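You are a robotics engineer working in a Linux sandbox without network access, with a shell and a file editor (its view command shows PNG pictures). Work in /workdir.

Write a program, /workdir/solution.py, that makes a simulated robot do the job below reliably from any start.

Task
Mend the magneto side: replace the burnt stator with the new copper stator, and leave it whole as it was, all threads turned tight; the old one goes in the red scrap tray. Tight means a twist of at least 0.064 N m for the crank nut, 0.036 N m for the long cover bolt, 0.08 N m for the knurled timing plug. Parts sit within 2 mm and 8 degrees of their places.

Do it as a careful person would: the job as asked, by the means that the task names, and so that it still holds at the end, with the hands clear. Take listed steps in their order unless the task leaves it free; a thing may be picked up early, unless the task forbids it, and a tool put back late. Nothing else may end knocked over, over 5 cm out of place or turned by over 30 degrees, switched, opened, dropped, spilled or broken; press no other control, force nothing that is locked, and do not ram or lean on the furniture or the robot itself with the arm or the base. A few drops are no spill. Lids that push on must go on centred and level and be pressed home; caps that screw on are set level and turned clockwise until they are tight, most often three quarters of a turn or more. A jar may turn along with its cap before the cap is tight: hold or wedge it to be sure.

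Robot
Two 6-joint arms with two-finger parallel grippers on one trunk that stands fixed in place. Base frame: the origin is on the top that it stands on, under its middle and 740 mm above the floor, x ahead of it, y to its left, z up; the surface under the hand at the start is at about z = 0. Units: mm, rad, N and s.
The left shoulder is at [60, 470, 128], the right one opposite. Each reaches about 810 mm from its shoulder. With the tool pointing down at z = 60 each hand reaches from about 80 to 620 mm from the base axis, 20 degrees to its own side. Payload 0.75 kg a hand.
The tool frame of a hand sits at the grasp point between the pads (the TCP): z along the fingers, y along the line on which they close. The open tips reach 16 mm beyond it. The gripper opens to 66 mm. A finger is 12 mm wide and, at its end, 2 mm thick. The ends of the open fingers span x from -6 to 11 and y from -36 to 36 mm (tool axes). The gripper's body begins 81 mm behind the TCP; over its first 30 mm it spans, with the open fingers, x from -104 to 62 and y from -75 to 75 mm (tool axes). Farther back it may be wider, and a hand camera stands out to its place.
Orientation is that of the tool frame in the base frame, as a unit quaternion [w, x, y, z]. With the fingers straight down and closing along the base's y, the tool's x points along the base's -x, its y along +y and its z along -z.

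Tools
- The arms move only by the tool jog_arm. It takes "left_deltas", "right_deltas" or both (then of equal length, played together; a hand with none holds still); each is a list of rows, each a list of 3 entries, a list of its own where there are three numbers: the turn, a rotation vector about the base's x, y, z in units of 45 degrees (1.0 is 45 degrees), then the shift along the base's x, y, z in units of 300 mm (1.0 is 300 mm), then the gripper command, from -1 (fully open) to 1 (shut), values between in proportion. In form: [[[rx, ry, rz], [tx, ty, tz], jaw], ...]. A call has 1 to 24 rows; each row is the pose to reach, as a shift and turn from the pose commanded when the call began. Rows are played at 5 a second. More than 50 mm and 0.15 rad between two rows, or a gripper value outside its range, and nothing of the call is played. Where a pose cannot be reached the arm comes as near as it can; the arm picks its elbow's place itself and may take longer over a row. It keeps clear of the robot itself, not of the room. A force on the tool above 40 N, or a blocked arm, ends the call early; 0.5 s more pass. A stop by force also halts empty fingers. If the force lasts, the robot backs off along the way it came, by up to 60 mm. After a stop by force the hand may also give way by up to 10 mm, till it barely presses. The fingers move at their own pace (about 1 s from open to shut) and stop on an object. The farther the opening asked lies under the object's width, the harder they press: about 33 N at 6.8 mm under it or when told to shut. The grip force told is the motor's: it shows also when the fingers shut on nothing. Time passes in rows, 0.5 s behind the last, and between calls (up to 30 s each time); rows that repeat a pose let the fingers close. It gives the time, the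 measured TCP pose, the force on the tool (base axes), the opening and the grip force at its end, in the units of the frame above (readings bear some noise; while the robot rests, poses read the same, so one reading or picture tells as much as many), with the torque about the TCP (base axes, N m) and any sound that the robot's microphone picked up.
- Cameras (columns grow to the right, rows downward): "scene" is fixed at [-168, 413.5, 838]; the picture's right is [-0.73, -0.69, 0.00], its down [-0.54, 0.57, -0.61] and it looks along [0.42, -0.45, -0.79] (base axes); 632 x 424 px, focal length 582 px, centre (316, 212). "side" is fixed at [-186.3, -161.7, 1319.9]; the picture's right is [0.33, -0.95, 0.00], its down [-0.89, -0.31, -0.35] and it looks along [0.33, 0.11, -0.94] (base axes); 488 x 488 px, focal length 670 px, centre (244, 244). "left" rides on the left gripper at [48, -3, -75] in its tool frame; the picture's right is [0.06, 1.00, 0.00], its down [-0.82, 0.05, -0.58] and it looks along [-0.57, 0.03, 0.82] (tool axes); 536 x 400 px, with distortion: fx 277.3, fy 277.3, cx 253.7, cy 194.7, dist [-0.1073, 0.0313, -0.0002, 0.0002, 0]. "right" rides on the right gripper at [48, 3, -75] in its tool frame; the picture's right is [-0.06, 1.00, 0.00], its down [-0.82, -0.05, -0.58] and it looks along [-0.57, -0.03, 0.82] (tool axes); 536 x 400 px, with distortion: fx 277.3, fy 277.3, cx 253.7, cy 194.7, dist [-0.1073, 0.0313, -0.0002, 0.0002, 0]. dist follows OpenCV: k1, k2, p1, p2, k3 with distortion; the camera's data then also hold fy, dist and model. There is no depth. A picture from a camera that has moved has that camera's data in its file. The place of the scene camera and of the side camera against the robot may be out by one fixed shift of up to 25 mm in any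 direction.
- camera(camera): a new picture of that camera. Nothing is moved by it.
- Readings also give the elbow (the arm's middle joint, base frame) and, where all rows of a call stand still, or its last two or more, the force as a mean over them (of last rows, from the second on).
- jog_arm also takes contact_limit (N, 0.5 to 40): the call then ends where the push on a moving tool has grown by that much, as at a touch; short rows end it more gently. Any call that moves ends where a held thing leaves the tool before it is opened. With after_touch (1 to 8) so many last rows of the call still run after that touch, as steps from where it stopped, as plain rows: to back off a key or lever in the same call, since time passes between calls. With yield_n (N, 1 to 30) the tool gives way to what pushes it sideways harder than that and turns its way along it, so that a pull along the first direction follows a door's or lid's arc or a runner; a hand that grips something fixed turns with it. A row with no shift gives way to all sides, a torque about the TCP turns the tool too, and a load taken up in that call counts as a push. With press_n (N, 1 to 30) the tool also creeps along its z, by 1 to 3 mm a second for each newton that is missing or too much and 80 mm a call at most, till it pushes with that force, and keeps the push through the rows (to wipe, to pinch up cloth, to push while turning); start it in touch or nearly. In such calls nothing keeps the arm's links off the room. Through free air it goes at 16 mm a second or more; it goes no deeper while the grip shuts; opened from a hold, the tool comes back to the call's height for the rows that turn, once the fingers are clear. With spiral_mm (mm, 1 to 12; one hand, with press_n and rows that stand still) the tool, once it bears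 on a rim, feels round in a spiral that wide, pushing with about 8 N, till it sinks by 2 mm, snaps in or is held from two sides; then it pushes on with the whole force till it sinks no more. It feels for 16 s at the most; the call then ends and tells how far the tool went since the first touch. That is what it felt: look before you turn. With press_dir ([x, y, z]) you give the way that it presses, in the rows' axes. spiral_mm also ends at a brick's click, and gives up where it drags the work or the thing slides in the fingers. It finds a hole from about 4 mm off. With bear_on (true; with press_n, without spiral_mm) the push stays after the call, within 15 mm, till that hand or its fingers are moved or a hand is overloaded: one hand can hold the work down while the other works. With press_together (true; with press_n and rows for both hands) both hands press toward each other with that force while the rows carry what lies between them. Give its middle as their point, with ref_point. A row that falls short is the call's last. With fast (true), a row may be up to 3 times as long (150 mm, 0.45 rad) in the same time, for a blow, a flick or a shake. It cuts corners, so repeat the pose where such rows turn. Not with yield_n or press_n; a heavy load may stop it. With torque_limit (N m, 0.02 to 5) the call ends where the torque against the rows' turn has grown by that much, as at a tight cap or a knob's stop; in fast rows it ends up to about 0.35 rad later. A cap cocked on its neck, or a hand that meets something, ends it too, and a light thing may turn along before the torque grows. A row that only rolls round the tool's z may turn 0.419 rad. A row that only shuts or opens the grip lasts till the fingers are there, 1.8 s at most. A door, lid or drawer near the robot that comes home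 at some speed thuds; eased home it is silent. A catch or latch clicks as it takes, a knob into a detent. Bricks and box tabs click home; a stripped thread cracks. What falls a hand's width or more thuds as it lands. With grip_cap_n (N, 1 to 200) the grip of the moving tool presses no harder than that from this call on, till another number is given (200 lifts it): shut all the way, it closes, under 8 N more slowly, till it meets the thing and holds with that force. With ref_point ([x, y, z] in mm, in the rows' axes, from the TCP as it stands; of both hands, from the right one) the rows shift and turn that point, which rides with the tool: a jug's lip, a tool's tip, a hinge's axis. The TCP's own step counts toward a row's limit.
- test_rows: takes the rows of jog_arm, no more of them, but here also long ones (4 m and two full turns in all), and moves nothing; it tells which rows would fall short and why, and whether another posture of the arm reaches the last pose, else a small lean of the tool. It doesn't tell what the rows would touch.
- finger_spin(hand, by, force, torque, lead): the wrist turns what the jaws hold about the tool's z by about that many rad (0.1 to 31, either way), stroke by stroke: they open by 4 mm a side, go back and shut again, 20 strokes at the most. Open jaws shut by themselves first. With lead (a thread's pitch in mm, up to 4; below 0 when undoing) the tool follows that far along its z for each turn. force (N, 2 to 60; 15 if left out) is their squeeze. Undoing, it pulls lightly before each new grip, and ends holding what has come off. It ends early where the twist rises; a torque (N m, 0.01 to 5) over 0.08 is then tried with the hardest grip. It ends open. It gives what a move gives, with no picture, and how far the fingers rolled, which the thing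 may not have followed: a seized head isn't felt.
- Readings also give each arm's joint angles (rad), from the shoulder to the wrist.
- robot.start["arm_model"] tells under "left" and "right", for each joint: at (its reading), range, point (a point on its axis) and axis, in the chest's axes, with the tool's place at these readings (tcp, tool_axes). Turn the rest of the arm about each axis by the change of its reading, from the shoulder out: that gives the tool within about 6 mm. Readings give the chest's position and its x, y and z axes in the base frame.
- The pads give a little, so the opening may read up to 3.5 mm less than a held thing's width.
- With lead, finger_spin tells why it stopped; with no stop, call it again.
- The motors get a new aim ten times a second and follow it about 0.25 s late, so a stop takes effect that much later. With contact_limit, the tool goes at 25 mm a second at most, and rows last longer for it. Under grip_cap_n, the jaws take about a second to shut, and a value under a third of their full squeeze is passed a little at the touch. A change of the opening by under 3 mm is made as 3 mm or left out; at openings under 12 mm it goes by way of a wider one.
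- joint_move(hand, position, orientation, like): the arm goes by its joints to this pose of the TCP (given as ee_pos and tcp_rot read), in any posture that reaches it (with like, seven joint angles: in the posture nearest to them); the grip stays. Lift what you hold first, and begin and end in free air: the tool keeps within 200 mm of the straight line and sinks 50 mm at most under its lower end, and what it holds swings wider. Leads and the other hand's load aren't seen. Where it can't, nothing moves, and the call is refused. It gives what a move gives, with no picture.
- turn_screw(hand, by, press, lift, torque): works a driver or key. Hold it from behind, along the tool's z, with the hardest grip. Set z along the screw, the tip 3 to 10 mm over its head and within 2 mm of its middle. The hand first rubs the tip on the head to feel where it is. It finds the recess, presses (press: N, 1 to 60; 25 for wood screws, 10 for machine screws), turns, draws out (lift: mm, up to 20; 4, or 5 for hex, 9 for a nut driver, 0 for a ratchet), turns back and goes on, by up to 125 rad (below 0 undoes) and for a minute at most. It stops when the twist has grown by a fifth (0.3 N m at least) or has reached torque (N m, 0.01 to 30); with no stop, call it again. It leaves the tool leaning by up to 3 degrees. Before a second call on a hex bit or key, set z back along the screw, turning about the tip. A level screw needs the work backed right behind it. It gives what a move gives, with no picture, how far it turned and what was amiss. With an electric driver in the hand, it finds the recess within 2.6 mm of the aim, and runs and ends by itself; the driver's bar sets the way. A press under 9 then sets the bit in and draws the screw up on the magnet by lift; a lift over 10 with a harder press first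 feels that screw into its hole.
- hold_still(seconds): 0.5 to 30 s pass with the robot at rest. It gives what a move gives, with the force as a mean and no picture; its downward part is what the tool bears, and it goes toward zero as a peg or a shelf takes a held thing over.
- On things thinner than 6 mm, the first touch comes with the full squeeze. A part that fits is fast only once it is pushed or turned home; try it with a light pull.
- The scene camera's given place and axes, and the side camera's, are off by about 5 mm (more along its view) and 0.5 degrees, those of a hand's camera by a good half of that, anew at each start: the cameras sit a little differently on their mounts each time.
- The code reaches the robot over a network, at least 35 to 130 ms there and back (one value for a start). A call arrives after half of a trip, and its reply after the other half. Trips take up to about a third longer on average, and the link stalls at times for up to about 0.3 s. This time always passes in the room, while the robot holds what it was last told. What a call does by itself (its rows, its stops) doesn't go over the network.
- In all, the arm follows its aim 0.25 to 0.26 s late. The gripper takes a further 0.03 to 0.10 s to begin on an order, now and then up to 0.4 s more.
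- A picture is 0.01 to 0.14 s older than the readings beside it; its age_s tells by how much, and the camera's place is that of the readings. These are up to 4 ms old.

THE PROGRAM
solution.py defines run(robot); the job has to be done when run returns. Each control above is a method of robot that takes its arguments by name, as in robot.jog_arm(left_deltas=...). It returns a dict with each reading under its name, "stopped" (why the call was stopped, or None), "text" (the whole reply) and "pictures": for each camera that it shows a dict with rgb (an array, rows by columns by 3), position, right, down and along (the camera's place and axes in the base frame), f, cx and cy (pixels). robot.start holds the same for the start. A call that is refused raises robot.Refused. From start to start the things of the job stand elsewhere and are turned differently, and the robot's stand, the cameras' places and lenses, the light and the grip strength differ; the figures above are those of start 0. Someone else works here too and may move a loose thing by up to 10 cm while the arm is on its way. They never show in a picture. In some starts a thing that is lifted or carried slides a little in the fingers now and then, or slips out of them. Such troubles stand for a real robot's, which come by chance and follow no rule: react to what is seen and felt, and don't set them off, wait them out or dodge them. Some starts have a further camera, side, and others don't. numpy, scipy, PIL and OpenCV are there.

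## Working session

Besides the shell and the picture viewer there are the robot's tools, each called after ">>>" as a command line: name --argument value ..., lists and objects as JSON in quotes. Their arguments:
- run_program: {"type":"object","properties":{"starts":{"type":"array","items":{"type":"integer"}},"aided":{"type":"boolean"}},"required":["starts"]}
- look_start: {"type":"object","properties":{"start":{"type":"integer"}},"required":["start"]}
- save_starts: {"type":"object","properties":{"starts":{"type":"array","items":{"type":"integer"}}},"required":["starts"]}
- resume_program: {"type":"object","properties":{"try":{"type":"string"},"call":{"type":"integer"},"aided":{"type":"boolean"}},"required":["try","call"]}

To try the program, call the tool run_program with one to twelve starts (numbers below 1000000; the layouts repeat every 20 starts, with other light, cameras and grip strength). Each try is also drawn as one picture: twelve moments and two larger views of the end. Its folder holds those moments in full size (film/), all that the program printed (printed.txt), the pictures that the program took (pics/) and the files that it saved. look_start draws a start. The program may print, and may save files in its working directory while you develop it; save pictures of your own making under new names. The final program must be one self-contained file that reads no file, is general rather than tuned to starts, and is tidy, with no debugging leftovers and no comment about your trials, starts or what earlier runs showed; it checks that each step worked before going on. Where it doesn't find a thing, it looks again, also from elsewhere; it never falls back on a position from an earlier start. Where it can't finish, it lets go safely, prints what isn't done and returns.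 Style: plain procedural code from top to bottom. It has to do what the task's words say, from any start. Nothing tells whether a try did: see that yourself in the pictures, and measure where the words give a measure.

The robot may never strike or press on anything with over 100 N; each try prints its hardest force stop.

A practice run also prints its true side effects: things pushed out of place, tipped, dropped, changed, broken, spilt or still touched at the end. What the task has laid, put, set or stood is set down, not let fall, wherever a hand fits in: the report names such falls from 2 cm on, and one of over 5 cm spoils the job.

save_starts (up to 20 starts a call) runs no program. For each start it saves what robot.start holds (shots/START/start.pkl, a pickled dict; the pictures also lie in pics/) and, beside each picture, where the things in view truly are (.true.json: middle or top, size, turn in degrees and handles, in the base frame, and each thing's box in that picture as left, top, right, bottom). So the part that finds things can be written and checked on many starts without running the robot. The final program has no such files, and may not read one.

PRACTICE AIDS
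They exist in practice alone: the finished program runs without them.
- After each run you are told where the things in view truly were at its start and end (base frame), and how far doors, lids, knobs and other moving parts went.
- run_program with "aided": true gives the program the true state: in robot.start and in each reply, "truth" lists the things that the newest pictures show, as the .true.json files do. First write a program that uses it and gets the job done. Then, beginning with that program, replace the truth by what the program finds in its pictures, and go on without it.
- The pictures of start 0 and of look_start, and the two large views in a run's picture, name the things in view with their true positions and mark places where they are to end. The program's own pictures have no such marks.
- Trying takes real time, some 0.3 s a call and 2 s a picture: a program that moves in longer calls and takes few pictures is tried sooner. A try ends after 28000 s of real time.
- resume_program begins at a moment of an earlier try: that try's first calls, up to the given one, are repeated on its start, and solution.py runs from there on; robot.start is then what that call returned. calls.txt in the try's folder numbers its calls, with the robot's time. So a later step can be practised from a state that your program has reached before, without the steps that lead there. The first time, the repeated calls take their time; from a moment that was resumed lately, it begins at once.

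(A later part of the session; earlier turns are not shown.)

```bash
cd /workdir && cat src/50_parts.py
```

```text
# ---------------------------------------------------------------- the parts

def grips(contact, pad, headings, leans=(0,)):
    """Tool poses in a part's frame that put a point of the pads on a point of the part."""
    axes = [spin((degrees - 90) * DEG) @ DOWN @ turn([0, lean * DEG, 0]) for degrees in headings for lean in leans]
    return [Record(R=R, p=np.array(contact) - R @ pad) for R in axes]


def attitudes(tilts, spins=(0,)):
    """Ways in which a fallen part may lie, but for the direction of its tilt."""
    return [turn([tilt * DEG, 0, 0]) @ spin(degrees * DEG) for tilt in tilts for degrees in spins]


def make_part(name, outline, **facts):
    """All that is kept about a part. Its frame has its origin under its middle; R and t give its present pose.

    seat: where it rests, not turned, on the engine. radius, top, tiers, overhang: its bulk. load: its weight in N.
    yaws, falls: how it may stand and how it may lie. least_share: how much of its outline has to be seen.
    mark: the outline of what tells its pose from that half a turn on.
    grips, lean_weight: the ways to take it, and how much a leaning hand counts against one.
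    care: how much a long way counts against a place to park it.
    opening, widths: the opening to come with and those that show a hold. pace: the step in which it is drawn off.
    """
    usual = dict(small=facts['radius'] < 20, tiers=[(facts['radius'], facts['top'])], overhang=0, load=0,
                 care=1.5, least_share=0.6, mark=None, lean_weight=150, pace=12, R=np.eye(3), t=facts['seat'],
                 mounted=True, placed=False, fallen=False, grip=None, failed=[])
    return Record(name=name, outline=outline, **{**usual, **facts})


def make_parts():
    """The loose bolts hang out below the cover. They and the nut leave a thread's mouth only under a slow pull."""
    any_way, sixths = range(0, 360, 15), range(30, 360, 60)
    stator = dict(seat=58.5 * UP, radius=40, top=15, load=1, yaws=np.arange(0, 120, 5) * DEG,
                  falls=attitudes((10, 24), range(0, 60, 10)), least_share=0.45, mark=lugs_outline,
                  grips=[grip for lug in (60, 180, 300)
                         for grip in grips(polar(2.7, lug, 9), (3, 0, 11.5), (lug, lug + 180), (-10, -5, 0, 5, 10))],
                  lean_weight=20, opening=66, widths=(53, 60))
    return Record(
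        cover=make_part('cover', cover_outline, seat=60 * UP, radius=90, top=79, overhang=10, load=4, care=0.5,
                        yaws=[0.0], falls=attitudes((6, 14, 22)), mark=loose_heads_outline,
                        grips=grips(75 * UP, (2, 0, 10), any_way), opening=46, widths=(26, 31.5), pace=0.6),
        nut=make_part('crank nut', nut_outline, seat=104.2 * UP, radius=11, top=11,
                      yaws=np.arange(0, 60, 10) * DEG, falls=attitudes((10, 97), (0, 30)) + attitudes([172]),
                      grips=grips(7 * UP, (2, 0, 12.8), sixths, (-12, 0, 12)), opening=32, widths=(15, 19.5), pace=0.6),
        washer=make_part('washer', washer_outline, seat=94 * UP, radius=13, top=3,
                         yaws=[0.0], falls=attitudes((5, 27)), least_share=0.45,
                         grips=[grip for lean in (-27, -10, 0, 10, 27)
                                for grip in grips(1.5 * UP, (3 - lean / 9, 0, 15), any_way, [lean])],
                         lean_weight=30, opening=36, widths=(20.5, 25)),
        flywheel=make_part('flywheel', flywheel_outline, seat=56 * UP, radius=50, top=38, tiers=[(50, 21), (14, 38)],
                           load=3, care=1, yaws=np.arange(0, 360, 10) * DEG, falls=attitudes((8, 20, 34, 50)),
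                           grips=grips(33 * UP, (3, 0, 12), sixths, (-12, 0, 12)), opening=44, widths=(26.5, 31)),
        burnt=make_part('burnt stator', stator_outline, **stator),
        copper=make_part('copper stator', stator_outline, mounted=False, **stator))


def poles(degrees):
    """Points on the windings of these poles of a stator, spread so that no glint covers them all."""
    return np.array([spin(bearing * DEG) @ [x, y, 12] for x in (27, 32) for y in (-4, 0, 4) for bearing in degrees])


COPPER_PATCHES = [(poles((30, 150, 210, 270, 330)), COPPER, 6), (poles((90,)), COPPER, -1),
                  (circle(8, 0, 6), BENCH, 1), (circle(48, 6, 12), BENCH, 1)]
RIB_POINTS = np.array([[[way * x, y * np.sqrt(59 ** 2 - x ** 2), 56.5] for y in np.linspace(-1, 1, 41)]
                       for way in (-1, 1) for x in np.r_[31:40:0.25, 45:54:0.25]])


def along_ribs(shot, R, t, within, step):
    """The cover's axes, turned by up to so many degrees until they run along the ribs on its top."""
    def sharpness(axes):
        a, b = (project(shot, (RIB_POINTS + [x, 0, 0]) @ axes.T + t) for x in (-0.25, 0.25))
        slope = sample(shot.channels[..., 0], b) - sample(shot.channels[..., 0], a)
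        return (np.mean(np.clip(slope, -0.03, 0.03) * (sample(shot.clear, a) > 0.99), 1) ** 2).sum()

    return max((R @ spin(degrees * DEG) for degrees in np.arange(-within, within, step)), key=sharpness)


def coppery(shot, R, t):
    """How much a stator at this pose looks like the new one, which has copper on all poles but a white one."""
    copper, white = (sample(shot.materials[..., COPPER], project(shot, points @ R.T + t)).mean()
                     for points, _, _ in COPPER_PATCHES[:2])
    return copper - white / 2


def fit_outline(shot, part, R, t, spread, ranges=(6, 4, 3, 2, 2)):
    """Where a part has fallen, it may as well be brighter as darker than what lies round it."""
    def outline(eye):
        *shape, contrast = part.outline(eye)
        return *shape, contrast * (not part.fallen)

    return fit(shot, outline, R, t, spread, ranges)


def fit_part(shot, part, R, t, spread, ranges=(6, 4, 3, 2, 2)):
    """The part's pose near a guess, and whether the picture bears it out."""
    found = fit_outline(shot, part, R, t, spread, ranges)
    if part.name == 'cover':
        found.R = along_ribs(shot, tilted_like(R, found.R), found.t, 4, 0.1)
    found.good = found.share > part.least_share and found.whole > 0.35
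    return found


def leeway(part, shift):
    """The spread for fitting a loose part: one that stands on the bench has a known height and no tilt."""
    if part.fallen:
        return [shift, shift, 1.5 if part.small else shift] + [0.02 * shift] * 3
    return [shift, shift, 0.4 * shift, 1e-3, 1e-3, 0.025 * shift]


def examine(shot, part, guess):
    """Fit a part where the search has put it, and settle which way round it lies."""
    spread = leeway(part, 5)
    found = fit_outline(shot, part, guess.R, guess.t, spread)
    R, t = tilted_like(guess.R, found.R), found.t
    if part.name == 'cover':
        R = along_ribs(shot, R, t, 90, 1)
    elif not part.small:
        R = max((found.R @ spin(yaw) for yaw in part.yaws),
                key=lambda R: fit_outline(shot, part, R, t, spread, (3, 2)).count)
    if part.mark:
        R = max(R, R @ spin(np.pi), key=lambda R: search(shot, edge_patches(part.mark, R), t, 3, 1, [0])[0].score)
    found = fit_part(shot, part, R, t, spread)
    if_standing, if_fallen = (0.75, 0.6) if part.small else (0.6, 0.7)
    found.good = found.whole > 0.55 and found.share > (if_fallen if part.fallen else if_standing)
    if 'stator' in part.name:
        thirds = [found.R @ spin(degrees * DEG) for degrees in (0, 120, 240)]
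        found.R = max(thirds, key=lambda R: coppery(shot, R, found.t))
        found.good &= (coppery(shot, found.R, found.t) > 0.4) == (part.name == 'copper stator')
    return found


def other_parts(part):
    return [other for other in vars(world.parts).values() if other is not part]


def could_lie(part, t, level):
    """Whether something bears a part at this level there, and no other part is known to stand in its place."""
    if level > 10:
        borne = beyond_case(t) < 25 if level > 40 else span(t - world.tray) < 90
        taken = (span(t) < 40 and level < 60) or any(span(t[:2] - at) < 13 for at in (COIL, *DOWELS))
        return borne and not (part.small and taken)
    return beyond_case(t) > 0 and all(span(t - other.t) > min(other.radius, 75)
                                      for other in other_parts(part) if other.placed)


def beside_case(shot, part, t):
    """The picture without the case, if this may hide some of a small part at the level of t."""
    return without(shot, CASE_RIM[:, :3] + 50 * UP) if part.small and t[2] < 10 else shot


def spot_part(shot, part, places, fallen):
    """The best fit of a part on these level areas (middle, radius), standing or fallen in any way; or None."""
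    guesses, part.fallen = [], fallen
    for middle, radius in places:
        view = beside_case(shot, part, middle)
        for R in part.falls if fallen else [np.eye(3)]:
            step, yaws = (3, np.arange(0, 360, 15) * DEG) if fallen else (2, part.yaws)
            for guess in search(view, edge_patches(part.outline, R), middle + hang(part, R) * UP, radius,
                                1.25 if part.small else step, yaws, 2):
                guess.R, guess.view = guess.R @ R, view
                if guess.score > 0.3 and could_lie(part, guess.t, middle[2]):
                    guesses.append(guess)
    guesses.sort(key=lambda guess: -guess.score)
    fits = [examine(guess.view, part, guess) for guess in guesses[:10 if fallen else 3]]
    for found in sorted(fits, key=lambda found: -found.whole)[:2]: note(' guess', part.name, found.t, round(heading(found.R[:, 0]) / DEG, 1), 't', round(np.arccos(min(1, found.R[2, 2])) / DEG), round(found.share, 2), round(found.whole, 2), found.count, found.good)
    return max((found for found in fits if found.good), key=lambda found: found.whole, default=None)


def take_overviews():
    """Pictures along the ways of the nut and the washer, which are too plain to be told by shape if they fall."""
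    targets = (60 * UP, world.parts.nut.spot, world.parts.washer.spot)
    return [look_at(world.arm, target, 300, angle, CRANK) for target in targets for angle in (-1.5, 1.5)]


def changes(part):
    """The places where new overviews differ most from the first ones, other than by the work done since."""
    grid = level_grid(part.spot / 2, 160, 2, 0)
    grid[..., 2] = np.where(span(grid.T).T < 50, 82.5, np.where(beyond_case(grid) < 0, 50.5, 0))
    known = [np.vstack([circle(other.radius + 15, z, 12, other.spot) for z in (0, other.top)])
             for other in other_parts(part)] + [np.vstack([circle(16, z, 12) for z in (92, 112)])]
    change = np.zeros(grid.shape[:2], np.float32)
    for old, new in zip(world.overviews, take_overviews()):
        (before, then), (after, now) = ([sample(layer, project(shot, grid)) for layer in (shot.channels, shot.clear)]
                                        for shot in (old, without(new, *known)))
        unexplained = after - np.clip(after, cv2.erode(before, None), cv2.dilate(before, None))
        difference = np.minimum(np.linalg.norm(unexplained, axis=2), 0.1) * cv2.erode(then * now, None, iterations=3)
        change = np.maximum(change, cv2.GaussianBlur(difference, (0, 0), 3))
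    change *= ramp(off_way(grid, part.spot), 240, 40) * ramp(on_map(world.headroom, grid), 30, 60)
    for _ in range(4):
        i, j = np.unravel_index(change.argmax(), change.shape)
        note(' change', grid[i, j], round(float(change[i, j]), 3), true(part.name))
        if change[i, j] > 0.01:
            yield grid[i, j]
        cv2.circle(change, (int(j), int(i)), 14, 0, -1)


def sightings(arm, part):
    """What one look after another shows of a loose part: where it was last, where it may have fallen, round about."""
    last, distance = part.t * FLAT, 240 if part.small else 270
    views = [(last, distance, 0), (last, distance + 60, 1.8), (last, distance + 60, -1.8)]
    views += [(last + offset, distance + 60, 0) for offset in circle(170, 0, 6)]
    for count, (target, distance, angle) in enumerate(views):
        shot = look_at(arm, target + 60 * UP * (beyond_case(target) < 30), distance, angle, part.spot)
        places = [(target, 260), (world.tray + 4 * UP, 50)]
        yield spot_part(shot, part, places, False)
        if not part.small:
            places += [(np.array([0, -40, z]), 140) for z in (50.5, 66)] + [(world.tray + 18 * UP, 70)]
            yield spot_part(shot, part, places, True)
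        elif count == 2:
            leads = ((place, 14) for place in changes(part)) if world.parts.flywheel.mounted else [(50.5 * UP, 62)]
            for place, radius in leads:
                for angle in (0, 1.8, -1.8):
                    yield spot_part(look_at(arm, place, 200, angle, part.spot), part, [(place, radius)], True)


def find(arm, part):
    """Look for a loose part and keep its pose. Whether it was found."""
    jaws(arm, 66)
    for found in sightings(arm, part):
        if found:
            part.R, part.t = found.R, found.t
            note('found', part.name, part.t, round(heading(part.R[:, 0]) / DEG, 1), 't', round(np.arccos(min(1, found.R[2, 2])) / DEG), true(part.name))
            return True
    part.fallen = False
    return False


def is_seated(arm, part):
    """Whether a picture from where the hand stands shows the part in its place on the engine."""
    found = fit_part(shoot(arm), part, np.eye(3), part.seat, [2, 2, 2, 0.02, 0.02, 0.05])
    note(' lies', part.name, found.t - part.seat, turn_vector(found.R) / DEG, round(found.share, 2), round(found.whole, 2), true(part.name))
    miss = found.t - part.seat
    return found.good and span(miss) < 3.5 and abs(miss[2]) < 2.2 and np.linalg.norm(turn_vector(found.R)) < 5.5 * DEG


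# ---------------------------------------------------------------- picking up and setting down

# How far the hand can lean either way about its closing line with the fingertips on the bench, in degrees.
FULL_LEANS = (-45, 32)


def tool_at(grip, R, t, height=0.0):
    """The tool pose that goes with this grip when the part has this pose, raised by a height."""
    return t + R @ grip.p + height * UP, R @ grip.R


def awkwardness(arm, part, p, R):
    """How badly a tool pose suits the wrist's range, the arm's reach and the surroundings."""
    try:
        *_, pitch, rolled = readings_for(arm, p, R)
    except Stuck:
        return 100
    wrist = 0.05 * rolled ** 2 + 20 * ramp(abs(rolled), 2.6, 3.0) + 20 * ramp(abs(pitch - 1.25), 0.8, 1.0)
    elbow = 6 * ramp(stretch(arm, p + 50 * UP, R), 555, 605)
    return wrist + elbow + crowding(p, R, part) + 10 * (not clears_pole(p, R))


def choose_grip(arm, part, places):
    """The grip that is least awkward at all these places, leans least and is unlike those that have just failed."""
    def cost(grip):
        failures = sum(ramp(np.linalg.norm(turn_vector(R.T @ part.R @ grip.R)), 0.7, 0) for R in part.failed)
        return (sum(awkwardness(arm, part, *tool_at(grip, *place)) for place in places)
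                + lean_weight * (1 + grip.R[2, 2]) + 3 * np.tanh(failures))

    lean_weight = (3 if part.fallen else part.lean_weight) / (1 + len(part.failed) ** 2)
    return min(righting_grips(part) if tumbled(part) else part.grips, key=cost)


def tumbled(part):
    return part.name == 'crank nut' and part.R[2, 2] < 0.7


def righting_grips(nut):
    """Grips on the flange of a tumbled nut. They lean, if there is room, against the turn that will right it."""
    hinges = np.arange(0, 360, 30) if nut.R[2, 2] < -0.85 else np.array([heading(nut.R[:, 2]) / DEG - 90])
    return [Record(R=nut.R.T @ grip.R, p=grip.p @ nut.R) for turned, lean in zip((0, 180), FULL_LEANS)
            for grip in grips(3 * nut.R[:, 2], (3, 0, 10), hinges + turned, (0, lean / 2, lean))]


def shut_on(arm, part, grip):
    """Shut the fingers. Whether the opening then shows that they hold the part."""
    jaws(arm, 0, grip_cap_n=200)
    note('shut', part.name, arm.width, pose(arm)[0], true(part.name))
    if not part.widths[0] < arm.width < part.widths[1] + 3 * tumbled(part):
        return False
    arm.held, arm.load, part.grip, part.placed, part.failed = part, part.load, grip, False, []
    return True


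def release(arm, width):
    """Take the load off the arm and open the fingers. The part's place is kept for the next look."""
    part, arm.held, arm.load = arm.held, None, 0.0
    if part:
        p, R = pose(arm)
        axes = R @ part.grip.R.T
        part.R, part.t, part.fallen = spin(heading(axes[:, 0])), p - axes @ part.grip.p, False
        swing(arm, arm.q)
    jaws(arm, width)


def grip_mounted(arm, part, goal):
    """Grip a part in its place on the engine. A wrong opening tells whether the fingers were too high or low."""
    part.R, part.t, height = np.eye(3), part.seat, 0.0
    grip = choose_grip(arm, part, [(part.R, part.t), goal])
    for attempt in range(5):
        if attempt % 2 == 0:
            jaws(arm, 66)
            travel(arm, *tool_at(grip, part.R, part.t, 45))
            sight_engine(arm)
        jaws(arm, part.opening)
        go(arm, *tool_at(grip, part.R, part.t, 15), within=1.0, height_within=2.0)
        go(arm, *tool_at(grip, part.R, part.t, height), height_within=0.7)
        if shut_on(arm, part, grip):
            return
        height += 0.9 if arm.width > part.widths[0] else -0.9
        jaws(arm, part.opening)
    rise(arm, 40)
    part.mounted = False


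def grip_loose(arm, part, goal):
    """Grip a part that has been found, looking again on the way in, in case it has been moved."""
    def before(distance):
        p, R = tool_at(grip, part.R, part.t)
        return p - distance * R[:, 2], R

    grip = choose_grip(arm, part, [(part.R, part.t)] + [goal] * (not part.fallen))
    note(' grip', np.round(part.R @ grip.R[:, 2], 2), round(heading(part.R @ grip.R[:, 1]) / DEG), round(awkwardness(arm, part, *before(0)), 1))
    if part.fallen and awkwardness(arm, part, *before(0)) > 9:
        raise Stuck(f'the {part.name} has fallen where the hand cannot get at it')
    travel(arm, *before(50))
    for distance in (50, 15):
        shot = beside_case(shoot(arm), part, part.t)
        found = fit_part(shot, part, part.R, part.t, leeway(part, 3), (8, 5, 3, 2, 2))
        note(' again', found.t - part.t, round(heading(found.R[:, 0]) / DEG, 1), 't', round(np.arccos(min(1, found.R[2, 2])) / DEG), round(found.share, 2), round(found.whole, 2))
        if not found.good:
            break
        part.R, part.t = found.R, found.t
        if distance == 50:
            jaws(arm, part.opening)
            if not go(arm, *before(15), within=1.0, height_within=2.0):
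                break
    else:
        if tumbled(part) or (part.name == 'washer' and span(part.t) > 5):
            there = go(arm, *before(4), height_within=1.5) and lower(arm, *before(0), 4) < 5
            press(arm, arm.q, 4)
        else:
            there = go(arm, *before(0), height_within=0.8)
        if there and shut_on(arm, part, grip):
            return
        jaws(arm, part.opening)
    part.failed.append(part.R @ grip.R)
    glide(arm, *before(50))


def check_hold(arm, supported):
    """Measure in a picture how the part sits in the fingers. Gives how far its rim has moved since the last time."""
    part, (p, R), shot = arm.held, pose(arm), shoot(arm)
    shot.R, shot.t = R.T @ shot.R, (shot.t - p) @ R
    axes, middle = part.grip.R.T, -part.grip.p @ part.grip.R
    tilt = 1e-3 if supported or part.small else 0.04
    spread = [2, 1.5, 0.2 if supported else 1.5, tilt / 4, tilt, 1e-3 if part.name in ('cover', 'washer') else 0.04]
    found = fit_part(shot, part, axes, middle, spread, (8, 6, 4, 3, 2, 2))
    if part.name == 'cover' and not supported and abs(turn_vector(axes.T @ found.R)[2]) < 1.2 * DEG:
        # Glints on the ribs can feign so slight a turn.
        found.R = tilted_like(axes, found.R)
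    change = np.linalg.norm(found.t - middle) + part.radius * np.linalg.norm(turn_vector(found.R @ axes.T))
    note(' hold', part.name, found.t - middle, turn_vector(found.R @ axes.T) / DEG, round(found.share, 2), round(found.whole, 2), true(part.name))
    if found.share < part.least_share:
        return np.inf
    part.grip = Record(R=found.R.T, p=-found.t @ found.R)
    return change


def lift_off(arm):
    """Draw the held part straight up until it is clear of the crank."""
    part, (p, R) = arm.held, pose(arm)
    clear = clear_height(part, R)
    for z in (p[2] + 16, p[2] + 30, clear, clear):
        height = pose(arm)[0][2]
        if height < clear - 3:
            glide(arm, p * FLAT + min(z, clear) * UP, R, part.pace if height < p[2] + 13 else 12)
    note('lifted', part.name, pose(arm)[0], true(part.name))
    if pose(arm)[0][2] < clear - 8:
        raise Stuck(f'the {part.name} does not come off')
    part.mounted = False


def draw_back(arm):
    """Move back along the fingers, which also frees a part that lies under the edge of the case."""
    p, R = pose(arm)
    glide(arm, p - 45 * R[:, 2], R, 15)


def set_down(arm, place, R=np.eye(3)):
    """Lower the held part until the bench bears it, and let go."""
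    part = arm.held
    travel(arm, *tool_at(part.grip, R, place, 14))
    height = lower(arm, *tool_at(part.grip, R, place), 14)
    note('down', part.name, round(height, 1), true(part.name))
    if height > 12:
        rise(arm, 20)
        raise Stuck(f'the {part.name} meets something where it is to be set down')
    release(arm, part.opening)
    part.placed = True
    rise(arm, 30)


def turn_over(arm, nut):
    """Set a tumbled nut down turned as far toward upright as the hand can lean."""
    axes = max((DOWN @ turn([0, lean * DEG, 0]) @ nut.grip.R.T for lean in FULL_LEANS), key=lambda R: R[2, 2])
    place = nut.spot + hang(nut, axes) * UP
    set_down(arm, place, min((spin(degrees * DEG) @ axes for degrees in range(0, 360, 15)),
                             key=lambda R: awkwardness(arm, nut, *tool_at(nut.grip, R, place))))


def pick_up(arm, part, goal):
    """One try at gripping a part, wherever it is. False if it is out of sight or reach."""
    if part.mounted:
        grip_mounted(arm, part, goal)
        return True
    if not find(arm, part):
        return False
    if part.small and world.parts.flywheel.mounted and span(part.t) < 67 and part.t[2] < 75:
        return False
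    if part.name == 'cover' and np.linalg.norm(part.t - part.seat) < 3:
        # It has dropped back, and its bolts may have caught in their threads.
        undo_bolts(BOLT.length - 1)
        part.mounted = True
        return True
    grip_loose(arm, part, goal)
    if arm.held:
        check_hold(arm, not part.fallen)
    return True


def dig_out(part, put_back):
    """Get at a small part that may have fallen into the gap round the flywheel."""
    parts, part.t, part.placed = world.parts, CRANK, False
    above = [(each, put_on) for each, put_on in ((parts.washer, refit_washer), (parts.flywheel, refit_flywheel))
             if each.mounted]
    for each, _ in above:
        put_aside(each)
    put_aside(part)
    for _, put_on in reversed(above if put_back else []):
        put_on()


def handle(arm, part, goal, deliver):
    """Pick a part up and deliver it to a goal (R, t). If it is missed or slips out, look for it and begin again."""
    to_crank, felt_for = span(goal[1]) < 20, False
    for _ in range(12):
        try:
            if arm.held or pick_up(arm, part, goal):
                if not arm.held:
                    continue
                if span(part.t) < 20:
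                    lift_off(arm)
                else:
                    draw_back(arm)
                if tumbled(part):
                    turn_over(arm, part)
                elif to_crank and (part.t[2] > 10 or part.R[2, 2] < 0.99):
                    # Only a part that stood on the bench is held truly enough to go over the crank.
                    set_down(arm, part.spot)
                else:
                    return deliver()
            elif span(part.t) < 20 and not part.small and not felt_for:
                part.mounted = felt_for = True
            elif part.small and world.parts.flywheel.mounted:
                dig_out(part, to_crank)
            else:
                raise Stuck(f'the {part.name} was not found')
        except Lost as trouble:
            note('LOST', trouble, pose(arm)[0], true(part.name))
            print(f'Trying again, because {trouble}.')
            release(arm, 66)
            # A small part on the crank is hard to see, but easy to feel.
            part.mounted = part.small and span(part.t) < 80
            rise(arm, 20)
    raise Stuck(f'the {part.name} could not be moved')


def put_aside(part):
    if not part.placed:
        handle(world.arm, part, (np.eye(3), part.spot), lambda: set_down(world.arm, part.spot))


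def thread_on(arm, part, guided, rest, slack, axes=np.eye(3)):
    """Lower the held part over the crank, from the height at which it is guided to that at which it is let go."""
    travel(arm, *tool_at(part.grip, axes, part.seat, 118 + part.overhang - part.seat[2]))
    for attempt, offset in enumerate([np.zeros(3)] * 2 + list(circle(1.2, 0, 4))):
        if not part.small and check_hold(arm, False) > (5 if part.name == 'cover' else 9):
            break
        turned = spin((0, 0, 3, -3, 6, -6)[attempt] * DEG * (part.name == 'flywheel')) @ axes
        go(arm, *tool_at(part.grip, turned, part.seat + offset, guided + 8), within=1.2, height_within=3.0)
        go(arm, *tool_at(part.grip, turned, part.seat + offset, guided), within=0.6,
           height_within=2.5 if rest < guided else 1.5)
        note(' over', part.name, pose(arm)[0], true(part.name))
        p, R = tool_at(part.grip, turned, part.seat + offset, rest)
        height = lower(arm, p, R, 10) if rest < guided else pose(arm)[0][2] - p[2]
        note(' rests', part.name, round(height, 1), pose(arm)[0], true(part.name))
        if height < slack:
            return
        glide(arm, *tool_at(part.grip, axes, part.seat, guided + 8), part.pace)
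    lift_off(arm)
    set_down(arm, part.spot)
    raise Lost(f'the {part.name} does not go into its place as it is held')
```

```bash
cd /workdir && cat src/10_head.py src/55_threads.py src/60_job.py
```

```text
"""Replace the burnt stator on the magneto side of the engine.

Each arm is first calibrated against the engine with its hand camera. Then the bolts, cover, nut,
washer and flywheel come off and are parked on free bench, the stators are swapped, and all goes
back in reverse order, with the twist of every thread measured.

Places are in the engine's frame: the origin is on the crank axis at the height of the bench, z is
up and the sprocket lies toward -y. Lengths are in mm; angles are in rad unless said otherwise.
"""
from itertools import permutations, product
from types import SimpleNamespace as Record

import cv2
import numpy as np

UP = np.array([0.0, 0.0, 1.0])
FLAT = np.array([1.0, 1.0, 0.0])
DOWN = np.diag([-1.0, 1.0, -1.0])
DEG = np.pi / 180

world = Record()


class Stuck(Exception):
    """The job cannot be carried on."""


class Lost(Exception):
    """A part is no longer where it was thought to be, and has to be picked up anew."""


# ---------------------------------------------------------------- geometry

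def turn(vector):
    """The rotation matrix of a rotation vector."""
    return cv2.Rodrigues(np.array(vector, float))[0]


def quaternion(R):
    """The unit quaternion [w, x, y, z] of a rotation matrix."""
    skew = [R[2, 1] - R[1, 2], R[0, 2] - R[2, 0], R[1, 0] - R[0, 1]]
    table = np.empty((4, 4))
    table[0, 0] = 1 + np.trace(R)
    table[0, 1:] = table[1:, 0] = skew
    table[1:, 1:] = R + R.T + (1 - np.trace(R)) * np.eye(3)
    row = table[np.argmax(np.diag(table))]
    return row / np.linalg.norm(row) * (1 if row[0] >= 0 else -1)


def turn_vector(R):
    """The rotation vector of a rotation matrix."""
    w, *axis = quaternion(R)
    size = np.linalg.norm(axis)
    return np.array(axis) * 2 * np.arctan2(size, w) / max(size, 1e-12)


def from_quaternion(wxyz):
    size = np.linalg.norm(wxyz[1:])
    return turn(np.array(wxyz[1:]) * 2 * np.arctan2(size, wxyz[0]) / max(size, 1e-12))


def nearest_rotation(matrix):
    u, _, vt = np.linalg.svd(matrix)
    return u @ vt


def spin(angle):
    return turn(angle * UP)


def tilted_like(R, other):
    """These axes, tilted a little so that their z lies along that of the others."""
    return turn(np.cross(R[:, 2], other[:, 2])) @ R


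def heading(vector):
    return np.arctan2(vector[1], vector[0])


def wrap(angle, period=2 * np.pi):
    return (angle + period / 2) % period - period / 2


def polar(radius, degrees, z=0.0):
    return np.array([radius * np.cos(degrees * DEG), radius * np.sin(degrees * DEG), z])


def span(vector):
    """The level length of a vector."""
    return np.hypot(vector[0], vector[1])


def ramp(value, low, high):
    return np.clip((value - low) / (high - low), 0, 1)


# ---------------------------------------------------------------- threads

# For each kind: the TCP's height when it is tight, the pitch and the length of the thread, the opening
# to come with, the widths that the fingers may then show, their squeeze in N and the twist to reach in N m.
BOLT = Record(name='cover bolt', z=135, pitch=1.0, length=6.5, opening=20, widths=(8, 12), squeeze=22, twist=0.14)
NUT = Record(name='crank nut', z=116.8, pitch=1.25, length=7.2, opening=32, widths=(15, 19.5), squeeze=30, twist=0.19)
PLUG = Record(name='timing plug', z=145, pitch=0.0, length=0.0, opening=44, widths=(26, 31.5), squeeze=200, twist=0.2)
WRIST_STIFFNESS = 10.0
# Fingers that show a smaller opening hold nothing. They may stand beside a head, so they rise before they open.
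EMPTY = 3


def stroke_ends(arm, p):
    """The angles of the last joint at the clockwise and anticlockwise end of a stroke that clears the pole."""
    ends = []
    for way in (-arm.side, arm.side):
        angles = way * np.linspace(0, ROLL_END, 28)
        ends.append(angles[np.cumprod([clears_pole(p, upright(arm, p, angle)) for angle in angles]).sum() - 1])
    return ends


def come_over(arm, p):
    """Come above a head with open fingers and check the calibration there."""
    jaws(arm, 66)
    travel(arm, p + 45 * UP, leaning(arm, p + 45 * UP, upright(arm, p)))
    sight_engine(arm)


def take_head(arm, kind, p, angle, squeeze):
    """Roll back to the start of a stroke and shut the middle of the pads on a head."""
    R = upright(arm, p, angle)
    for _ in range(4):
        if arm.width < EMPTY:
            rise(arm, 25)
        jaws(arm, kind.opening)
        roll(arm, angle)
        at = p - 2 * R[:, 0]
        if pose(arm)[0][2] > p[2] + 15:
            go(arm, at + 14 * UP, R, within=1.5, height_within=2.5)
            glide(arm, at, R)
        settle(arm, at, R, 1.0, 1.3)
        jaws(arm, 0, grip_cap_n=squeeze)
        if kind.widths[0] < arm.width < kind.widths[1]:
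            return
        note('MISS', kind.name, arm.width, pose(arm)[0], at)
        p = p + (1 if arm.width > kind.widths[0] else -1) * UP
        leave_head(arm, kind)
        come_over(arm, p)
    raise Lost(f'the fingers do not find the {kind.name}')


def leave_head(arm, kind):
    if arm.width > EMPTY:
        jaws(arm, kind.opening)
    rise(arm, 35)
    roll(arm, 0)


def unscrew(arm, kind, middle, undone=0.0):
    """Undo a thread, out by so much already, until a light pull shows that it is free. Ends holding the head."""
    low = middle + kind.z * UP
    tight_end, loose_end = stroke_ends(arm, low)
    come_over(arm, low)
    for _ in range(24):
        take_head(arm, kind, low + min(undone, kind.length) * UP, tight_end, 200)
        roll(arm, loose_end)
        if arm.width < kind.widths[0]:
            continue
        undone += kind.pitch * abs(arm.q[5] - tight_end) / (2 * np.pi)
        if undone > kind.length + 0.5 * kind.pitch:
            z = pose(arm)[0][2]
            rise(arm, 8)
            note('pull', kind.name, round(undone, 1), round(pose(arm)[0][2] - z, 1), arm.width, true(kind.name))
            if pose(arm)[0][2] > z + 4.5 and kind.widths[0] < arm.width:
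                return
            swing(arm, arm.q)
    raise Stuck(f'the {kind.name} does not come free')


def wring(arm, kind):
    """Turn on in small steps until the wrist's lag shows the wanted twist. Whether it got there."""
    for _ in range(10):
        roll(arm, arm.aim[5] - arm.side * 0.01)
        twist = arm.side * (arm.q[5] - arm.aim[5]) * WRIST_STIFFNESS
        note(' twist', round(twist, 2), DEV.last[arm.name + '_moment'][2], arm.width, arm.q[5] / DEG)
        if not kind.widths[0] < arm.width < kind.widths[1]:
            break
        if twist > kind.twist:
            roll(arm, arm.q[5])
            return True
    return False


def tighten(arm, kind, middle):
    """Do a thread up stroke by stroke until it has run in and takes the wanted twist."""
    low = middle + kind.z * UP
    tight_end, loose_end = stroke_ends(arm, low)
    left = kind.length
    for _ in range(20):
        take_head(arm, kind, low + max(left, 0) * UP, loose_end if kind.length else 0, kind.squeeze)
        begun = arm.q[5]
        stopped = not kind.length or roll(arm, tight_end, 0.4 if left > 1.7 else 0.15, torque_limit=0.08)['stopped']
        left -= kind.pitch * abs(arm.q[5] - begun) / (2 * np.pi)
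        if stopped and arm.width > kind.widths[0] and wring(arm, kind):
            note('tight', kind.name, 'left', round(left, 1), true(kind.name))
            leave_head(arm, kind)
            if left > 2:
                raise Stuck(f'the {kind.name} jams before it has run in')
            return
    raise Stuck(f'the {kind.name} does not get tight')


# ---------------------------------------------------------------- the job

TRAY_PATCHES = [(square(50, 8), RED, 1), (square(50, 8), BENCH, -1), (square(72, 20), RED, -1),
                (square(72, 20), BENCH, 1), *edge_patches(lambda eye: visible([square(62, 22)], eye))]


def spot_tray(shot, near, radius, step):
    """The likeliest place of the scrap tray in a picture, leaving out what a held stator hides."""
    if shot.arm.held:
        shot = without(shot, circle(44, -8, 16) + pose(shot.arm)[0])
    return search(shot, TRAY_PATCHES, near * FLAT, radius, step, np.arange(0, 90, 5) * DEG)[0]


def bench_view(shot):
    """What a picture tells of the bench: the tint and weight of each cell, the likeliest tray and new stator."""
    shot.R, shot.t = lens_pose(shot.arm, shot.q, shot.arm.calibration)
    pixels, steepness = project(shot, GRID), shot.t[2] / np.linalg.norm(GRID - shot.t, axis=2)
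    return Record(tint=sample(shot.tint, pixels), weight=sample(shot.clear, pixels) * np.float32(steepness ** 10),
                  tray=spot_tray(shot, shot.t, 280, 4),
                  copper=search(shot, COPPER_PATCHES, shot.t * FLAT, 280, 4, np.arange(0, 360, 10) * DEG)[0])


def look_round(views):
    """Add views of the bench to these until they show the tray and the new stator. Gives the places of both.

    With its wrist turned, a hand also sees what lies close to its shoulder.
    """
    for radius, least_score in ((240, 0.35), (320, 0.25)):
        for arm, angle, degrees in product(world.arms, (-1.5, 0), (70, 35, -30, 0)):
            overlook(arm, degrees, radius, angle)
            views.append(bench_view(shoot(arm, True)))
        map_bench(views)
        tray = max((view.tray for view in views), key=lambda guess: guess.score)
        copper = max((view.copper for view in views), key=lambda guess: guess.score)
        note('tray', tray.t, tray.score, 'copper', copper.t, copper.score, true('red tray'), true('copper'))
        if tray.score > least_score + 0.15 and copper.score > least_score:
            return tray.t, copper.t
    raise Stuck('the scrap tray or the copper stator was not found')


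def survey(robot):
    """Calibrate the arms, map the bench, find the tray and the new stator and choose places for the parts."""
    begin(robot)
    find_engine(robot.start)
    for arm in world.arms:
        overlook(arm, 0)
    views, parts = [], world.parts
    for arm in world.arms:
        views += map(bench_view, calibrate(arm))
        overlook(arm, 0)
    tray, copper = look_round(views)
    world.tray = parts.burnt.spot = tray
    parts.copper.t = parts.copper.spot = copper
    parts.copper.placed = True
    world.room = np.minimum(world.room, around(tray) - 75)
    empty = np.where(around(copper) < 90, np.minimum(FROM_ENGINE, world.headroom), world.room)
    world.room = np.minimum(world.room, around(copper) - 45)
    choose_spots([parts.washer, parts.nut, parts.flywheel, parts.cover], [tray, copper])
    world.room = np.float32(empty)


def bolts_in_turn():
    """The bolts, with those first that the other arm than the one for the crank has to turn."""
    return sorted(BOLTS, key=lambda bolt: nearest_arm(bolt) is world.arm)


def undo_bolts(undone=0.0):
    """The loose bolts stay in their sleeves in the cover."""
    for bolt in bolts_in_turn():
        arm = nearest_arm(bolt)
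        unscrew(arm, BOLT, bolt, undone)
        rise(arm, -4.5)
        leave_head(arm, BOLT)


def take_off_cover():
    """The cover is carried by its timing plug."""
    put_aside(world.parts.cover)
    world.outline = open_engine_outline
    jaws(world.arm, 66)
    world.overviews = take_overviews()


def take_off_nut():
    arm, nut = world.arm, world.parts.nut
    unscrew(arm, NUT, CRANK)
    shut_on(arm, nut, choose_grip(arm, nut, [(np.eye(3), nut.spot)]))
    nut.mounted = False
    put_aside(nut)


def find_tray(arm):
    """Look for the tray anew, since it may have been moved."""
    for angle in (0, 2, -2):
        tray = spot_tray(look_at(arm, world.tray, 300, angle, CRANK), world.tray, 200, 2)
        note('tray', tray.t, tray.score, true('red tray'))
        if tray.score > (0.3 if arm.held else 0.5):
            world.tray = world.parts.burnt.spot = tray.t
            return
    raise Stuck('the scrap tray was not found')


def scrap_burnt_stator():
    """Pull the burnt stator off, set it down in the tray and see that it lies there."""
    arm, stator = nearest_arm(world.tray), world.parts.burnt

    def deliver():
        for _ in range(3):
            travel(arm, *tool_at(stator.grip, np.eye(3), world.tray, 32))
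            tray = spot_tray(shoot(arm), world.tray, 130, 2)
            note('tray', tray.t, tray.score, true('red tray'))
            if tray.score > 0.15 and span(tray.t - world.tray) < 22:
                break
            find_tray(arm)
        set_down(arm, world.tray + 4 * UP)
        rise(arm, 20)
        if not spot_part(shoot(arm), stator, [(world.tray + 4 * UP, 22)], False):
            raise Lost('the burnt stator does not lie in the tray')

    jaws(arm, 66)
    find_tray(arm)
    handle(arm, stator, (np.eye(3), world.tray), deliver)


def fit_copper_stator():
    """Set the copper stator on its place and press ever harder until it is heard to snap home."""
    stator = world.parts.copper
    arm = nearest_arm(stator.t)

    def deliver():
        world.snapped = False
        thread_on(arm, stator, 19, 1, 3)
        q = arm.q
        for newtons in (8, 12, 15, 18, 21, 24):
            if not world.snapped:
                press(arm, q, newtons)
                note(' press', newtons, pose(arm)[0], DEV.last[arm.name + '_force'], true('copper'))
        if not world.snapped:
            raise Stuck('the copper stator does not snap home')
        let_go_in_place(arm, stator)

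    grip = choose_grip(arm, stator, [(np.eye(3), stator.seat)])
    jaws(arm, 66)
    travel(arm, *tool_at(grip, np.eye(3), stator.seat, 55))
    sight_engine(arm)
    handle(arm, stator, (np.eye(3), stator.seat), deliver)


def let_go_in_place(arm, part):
    """Let go of a part on the engine and see that it sits in its place."""
    release(arm, part.opening)
    rise(arm, 45)
    jaws(arm, 66)
    if not is_seated(arm, part):
        raise Lost(f'the {part.name} does not sit in its place')
    part.R, part.t, part.mounted = np.eye(3), part.seat, True


def refit_flywheel():
    arm, flywheel = world.arm, world.parts.flywheel

    def deliver():
        thread_on(arm, flywheel, 33, 0, 3)
        let_go_in_place(arm, flywheel)

    handle(arm, flywheel, (np.eye(3), flywheel.seat), deliver)


def refit_washer():
    """The washer may catch on the thread, down which it slides once it is let go. A pinch shows it in place."""
    arm, washer = world.arm, world.parts.washer

    def deliver():
        thread_on(arm, washer, 18, 0, 14)
        release(arm, washer.opening)
        for height in (0.5, 1.3, -0.3, 2.1):
            go(arm, *tool_at(washer.grip, np.eye(3), washer.seat, height), height_within=0.7)
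            jaws(arm, 0)
            note(' pinch', arm.width, pose(arm)[0], true('washer'))
            there = washer.widths[0] < arm.width < washer.widths[1]
            jaws(arm, washer.opening)
            if there:
                washer.t, washer.mounted = washer.seat, True
                return rise(arm, 40)
        raise Lost('the washer is not on the crank')

    handle(arm, washer, (np.eye(3), washer.seat), deliver)


def refit_nut():
    """Set the nut on its thread with the wrist at the start of a stroke, and do it up."""
    arm, nut = world.arm, world.parts.nut

    def deliver():
        if arm.width > 17.2:
            set_down(arm, nut.spot)
            raise Lost('the crank nut is not held by its flats')
        axes = upright(arm, CRANK, stroke_ends(arm, CRANK)[1]) @ nut.grip.R.T
        thread_on(arm, nut, 8.8, 0, 2.8, spin(heading(axes[:, 0])))
        release(arm, 24)
        tighten(arm, NUT, CRANK)

    handle(arm, nut, (np.eye(3), nut.seat), deliver)


def refit_cover():
    """The cover slides down its dowels by itself: held fast, it would fight its bolts as they enter their threads."""
    arm, cover = world.arm, world.parts.cover

    def deliver():
        thread_on(arm, cover, 12.5, 12.5, 3)
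        jaws(arm, cover.opening)
        let_go_in_place(arm, cover)

    handle(arm, cover, (np.eye(3), cover.seat), deliver)
    world.outline = closed_engine_outline


def tighten_bolts():
    for bolt in bolts_in_turn():
        come_over(nearest_arm(bolt), bolt + BOLT.z * UP)
        tighten(nearest_arm(bolt), BOLT, bolt)


def tighten_plug():
    come_over(world.arm, PLUG.z * UP)
    tighten(world.arm, PLUG, CRANK)


def stand_clear():
    """Set down what is still held, open the fingers and take both hands away."""
    for arm in world.arms:
        if arm.held and span(pose(arm)[0]) > 20:
            p, R = tool_at(arm.held.grip, np.eye(3), arm.held.spot)
            travel(arm, p + 25 * UP, R)
            lower(arm, p, R, 14)
        release(arm, max(arm.width, 40))
        if pose(arm)[0][2] < 180:
            rise(arm, 40)
        park(arm)


def run(robot):
    world.parts = parts = make_parts()
    steps = [('survey the bench', lambda: survey(robot)),
             ('undo the cover bolts', undo_bolts),
             ('take off the cover', take_off_cover),
             ('take off the crank nut', take_off_nut),
             ('take off the washer', lambda: put_aside(parts.washer)),
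             ('take off the flywheel', lambda: put_aside(parts.flywheel)),
             ('put the burnt stator in the scrap tray', scrap_burnt_stator),
             ('fit the copper stator', fit_copper_stator),
             ('refit the flywheel', refit_flywheel),
             ('refit the washer', refit_washer),
             ('refit and tighten the crank nut', refit_nut),
             ('refit the cover', refit_cover),
             ('tighten the cover bolts', tighten_bolts),
             ('tighten the timing plug', tighten_plug)]
    done = 0
    try:
        for name, step in steps:
            note('==', name)
            step()
            done += 1
        print('The stator is replaced and the engine is whole again.')
    except Exception as trouble:
        note('STUCK', trouble, traceback.format_exc())
        print(f'Stopped because {trouble}. Not done:', '; '.join(name for name, _ in steps[done:]))
    try:
        if done:
            stand_clear()
    except (Stuck, Lost, robot.Refused) as trouble:
        print(f'The hands are not clear, because {trouble}.')
```

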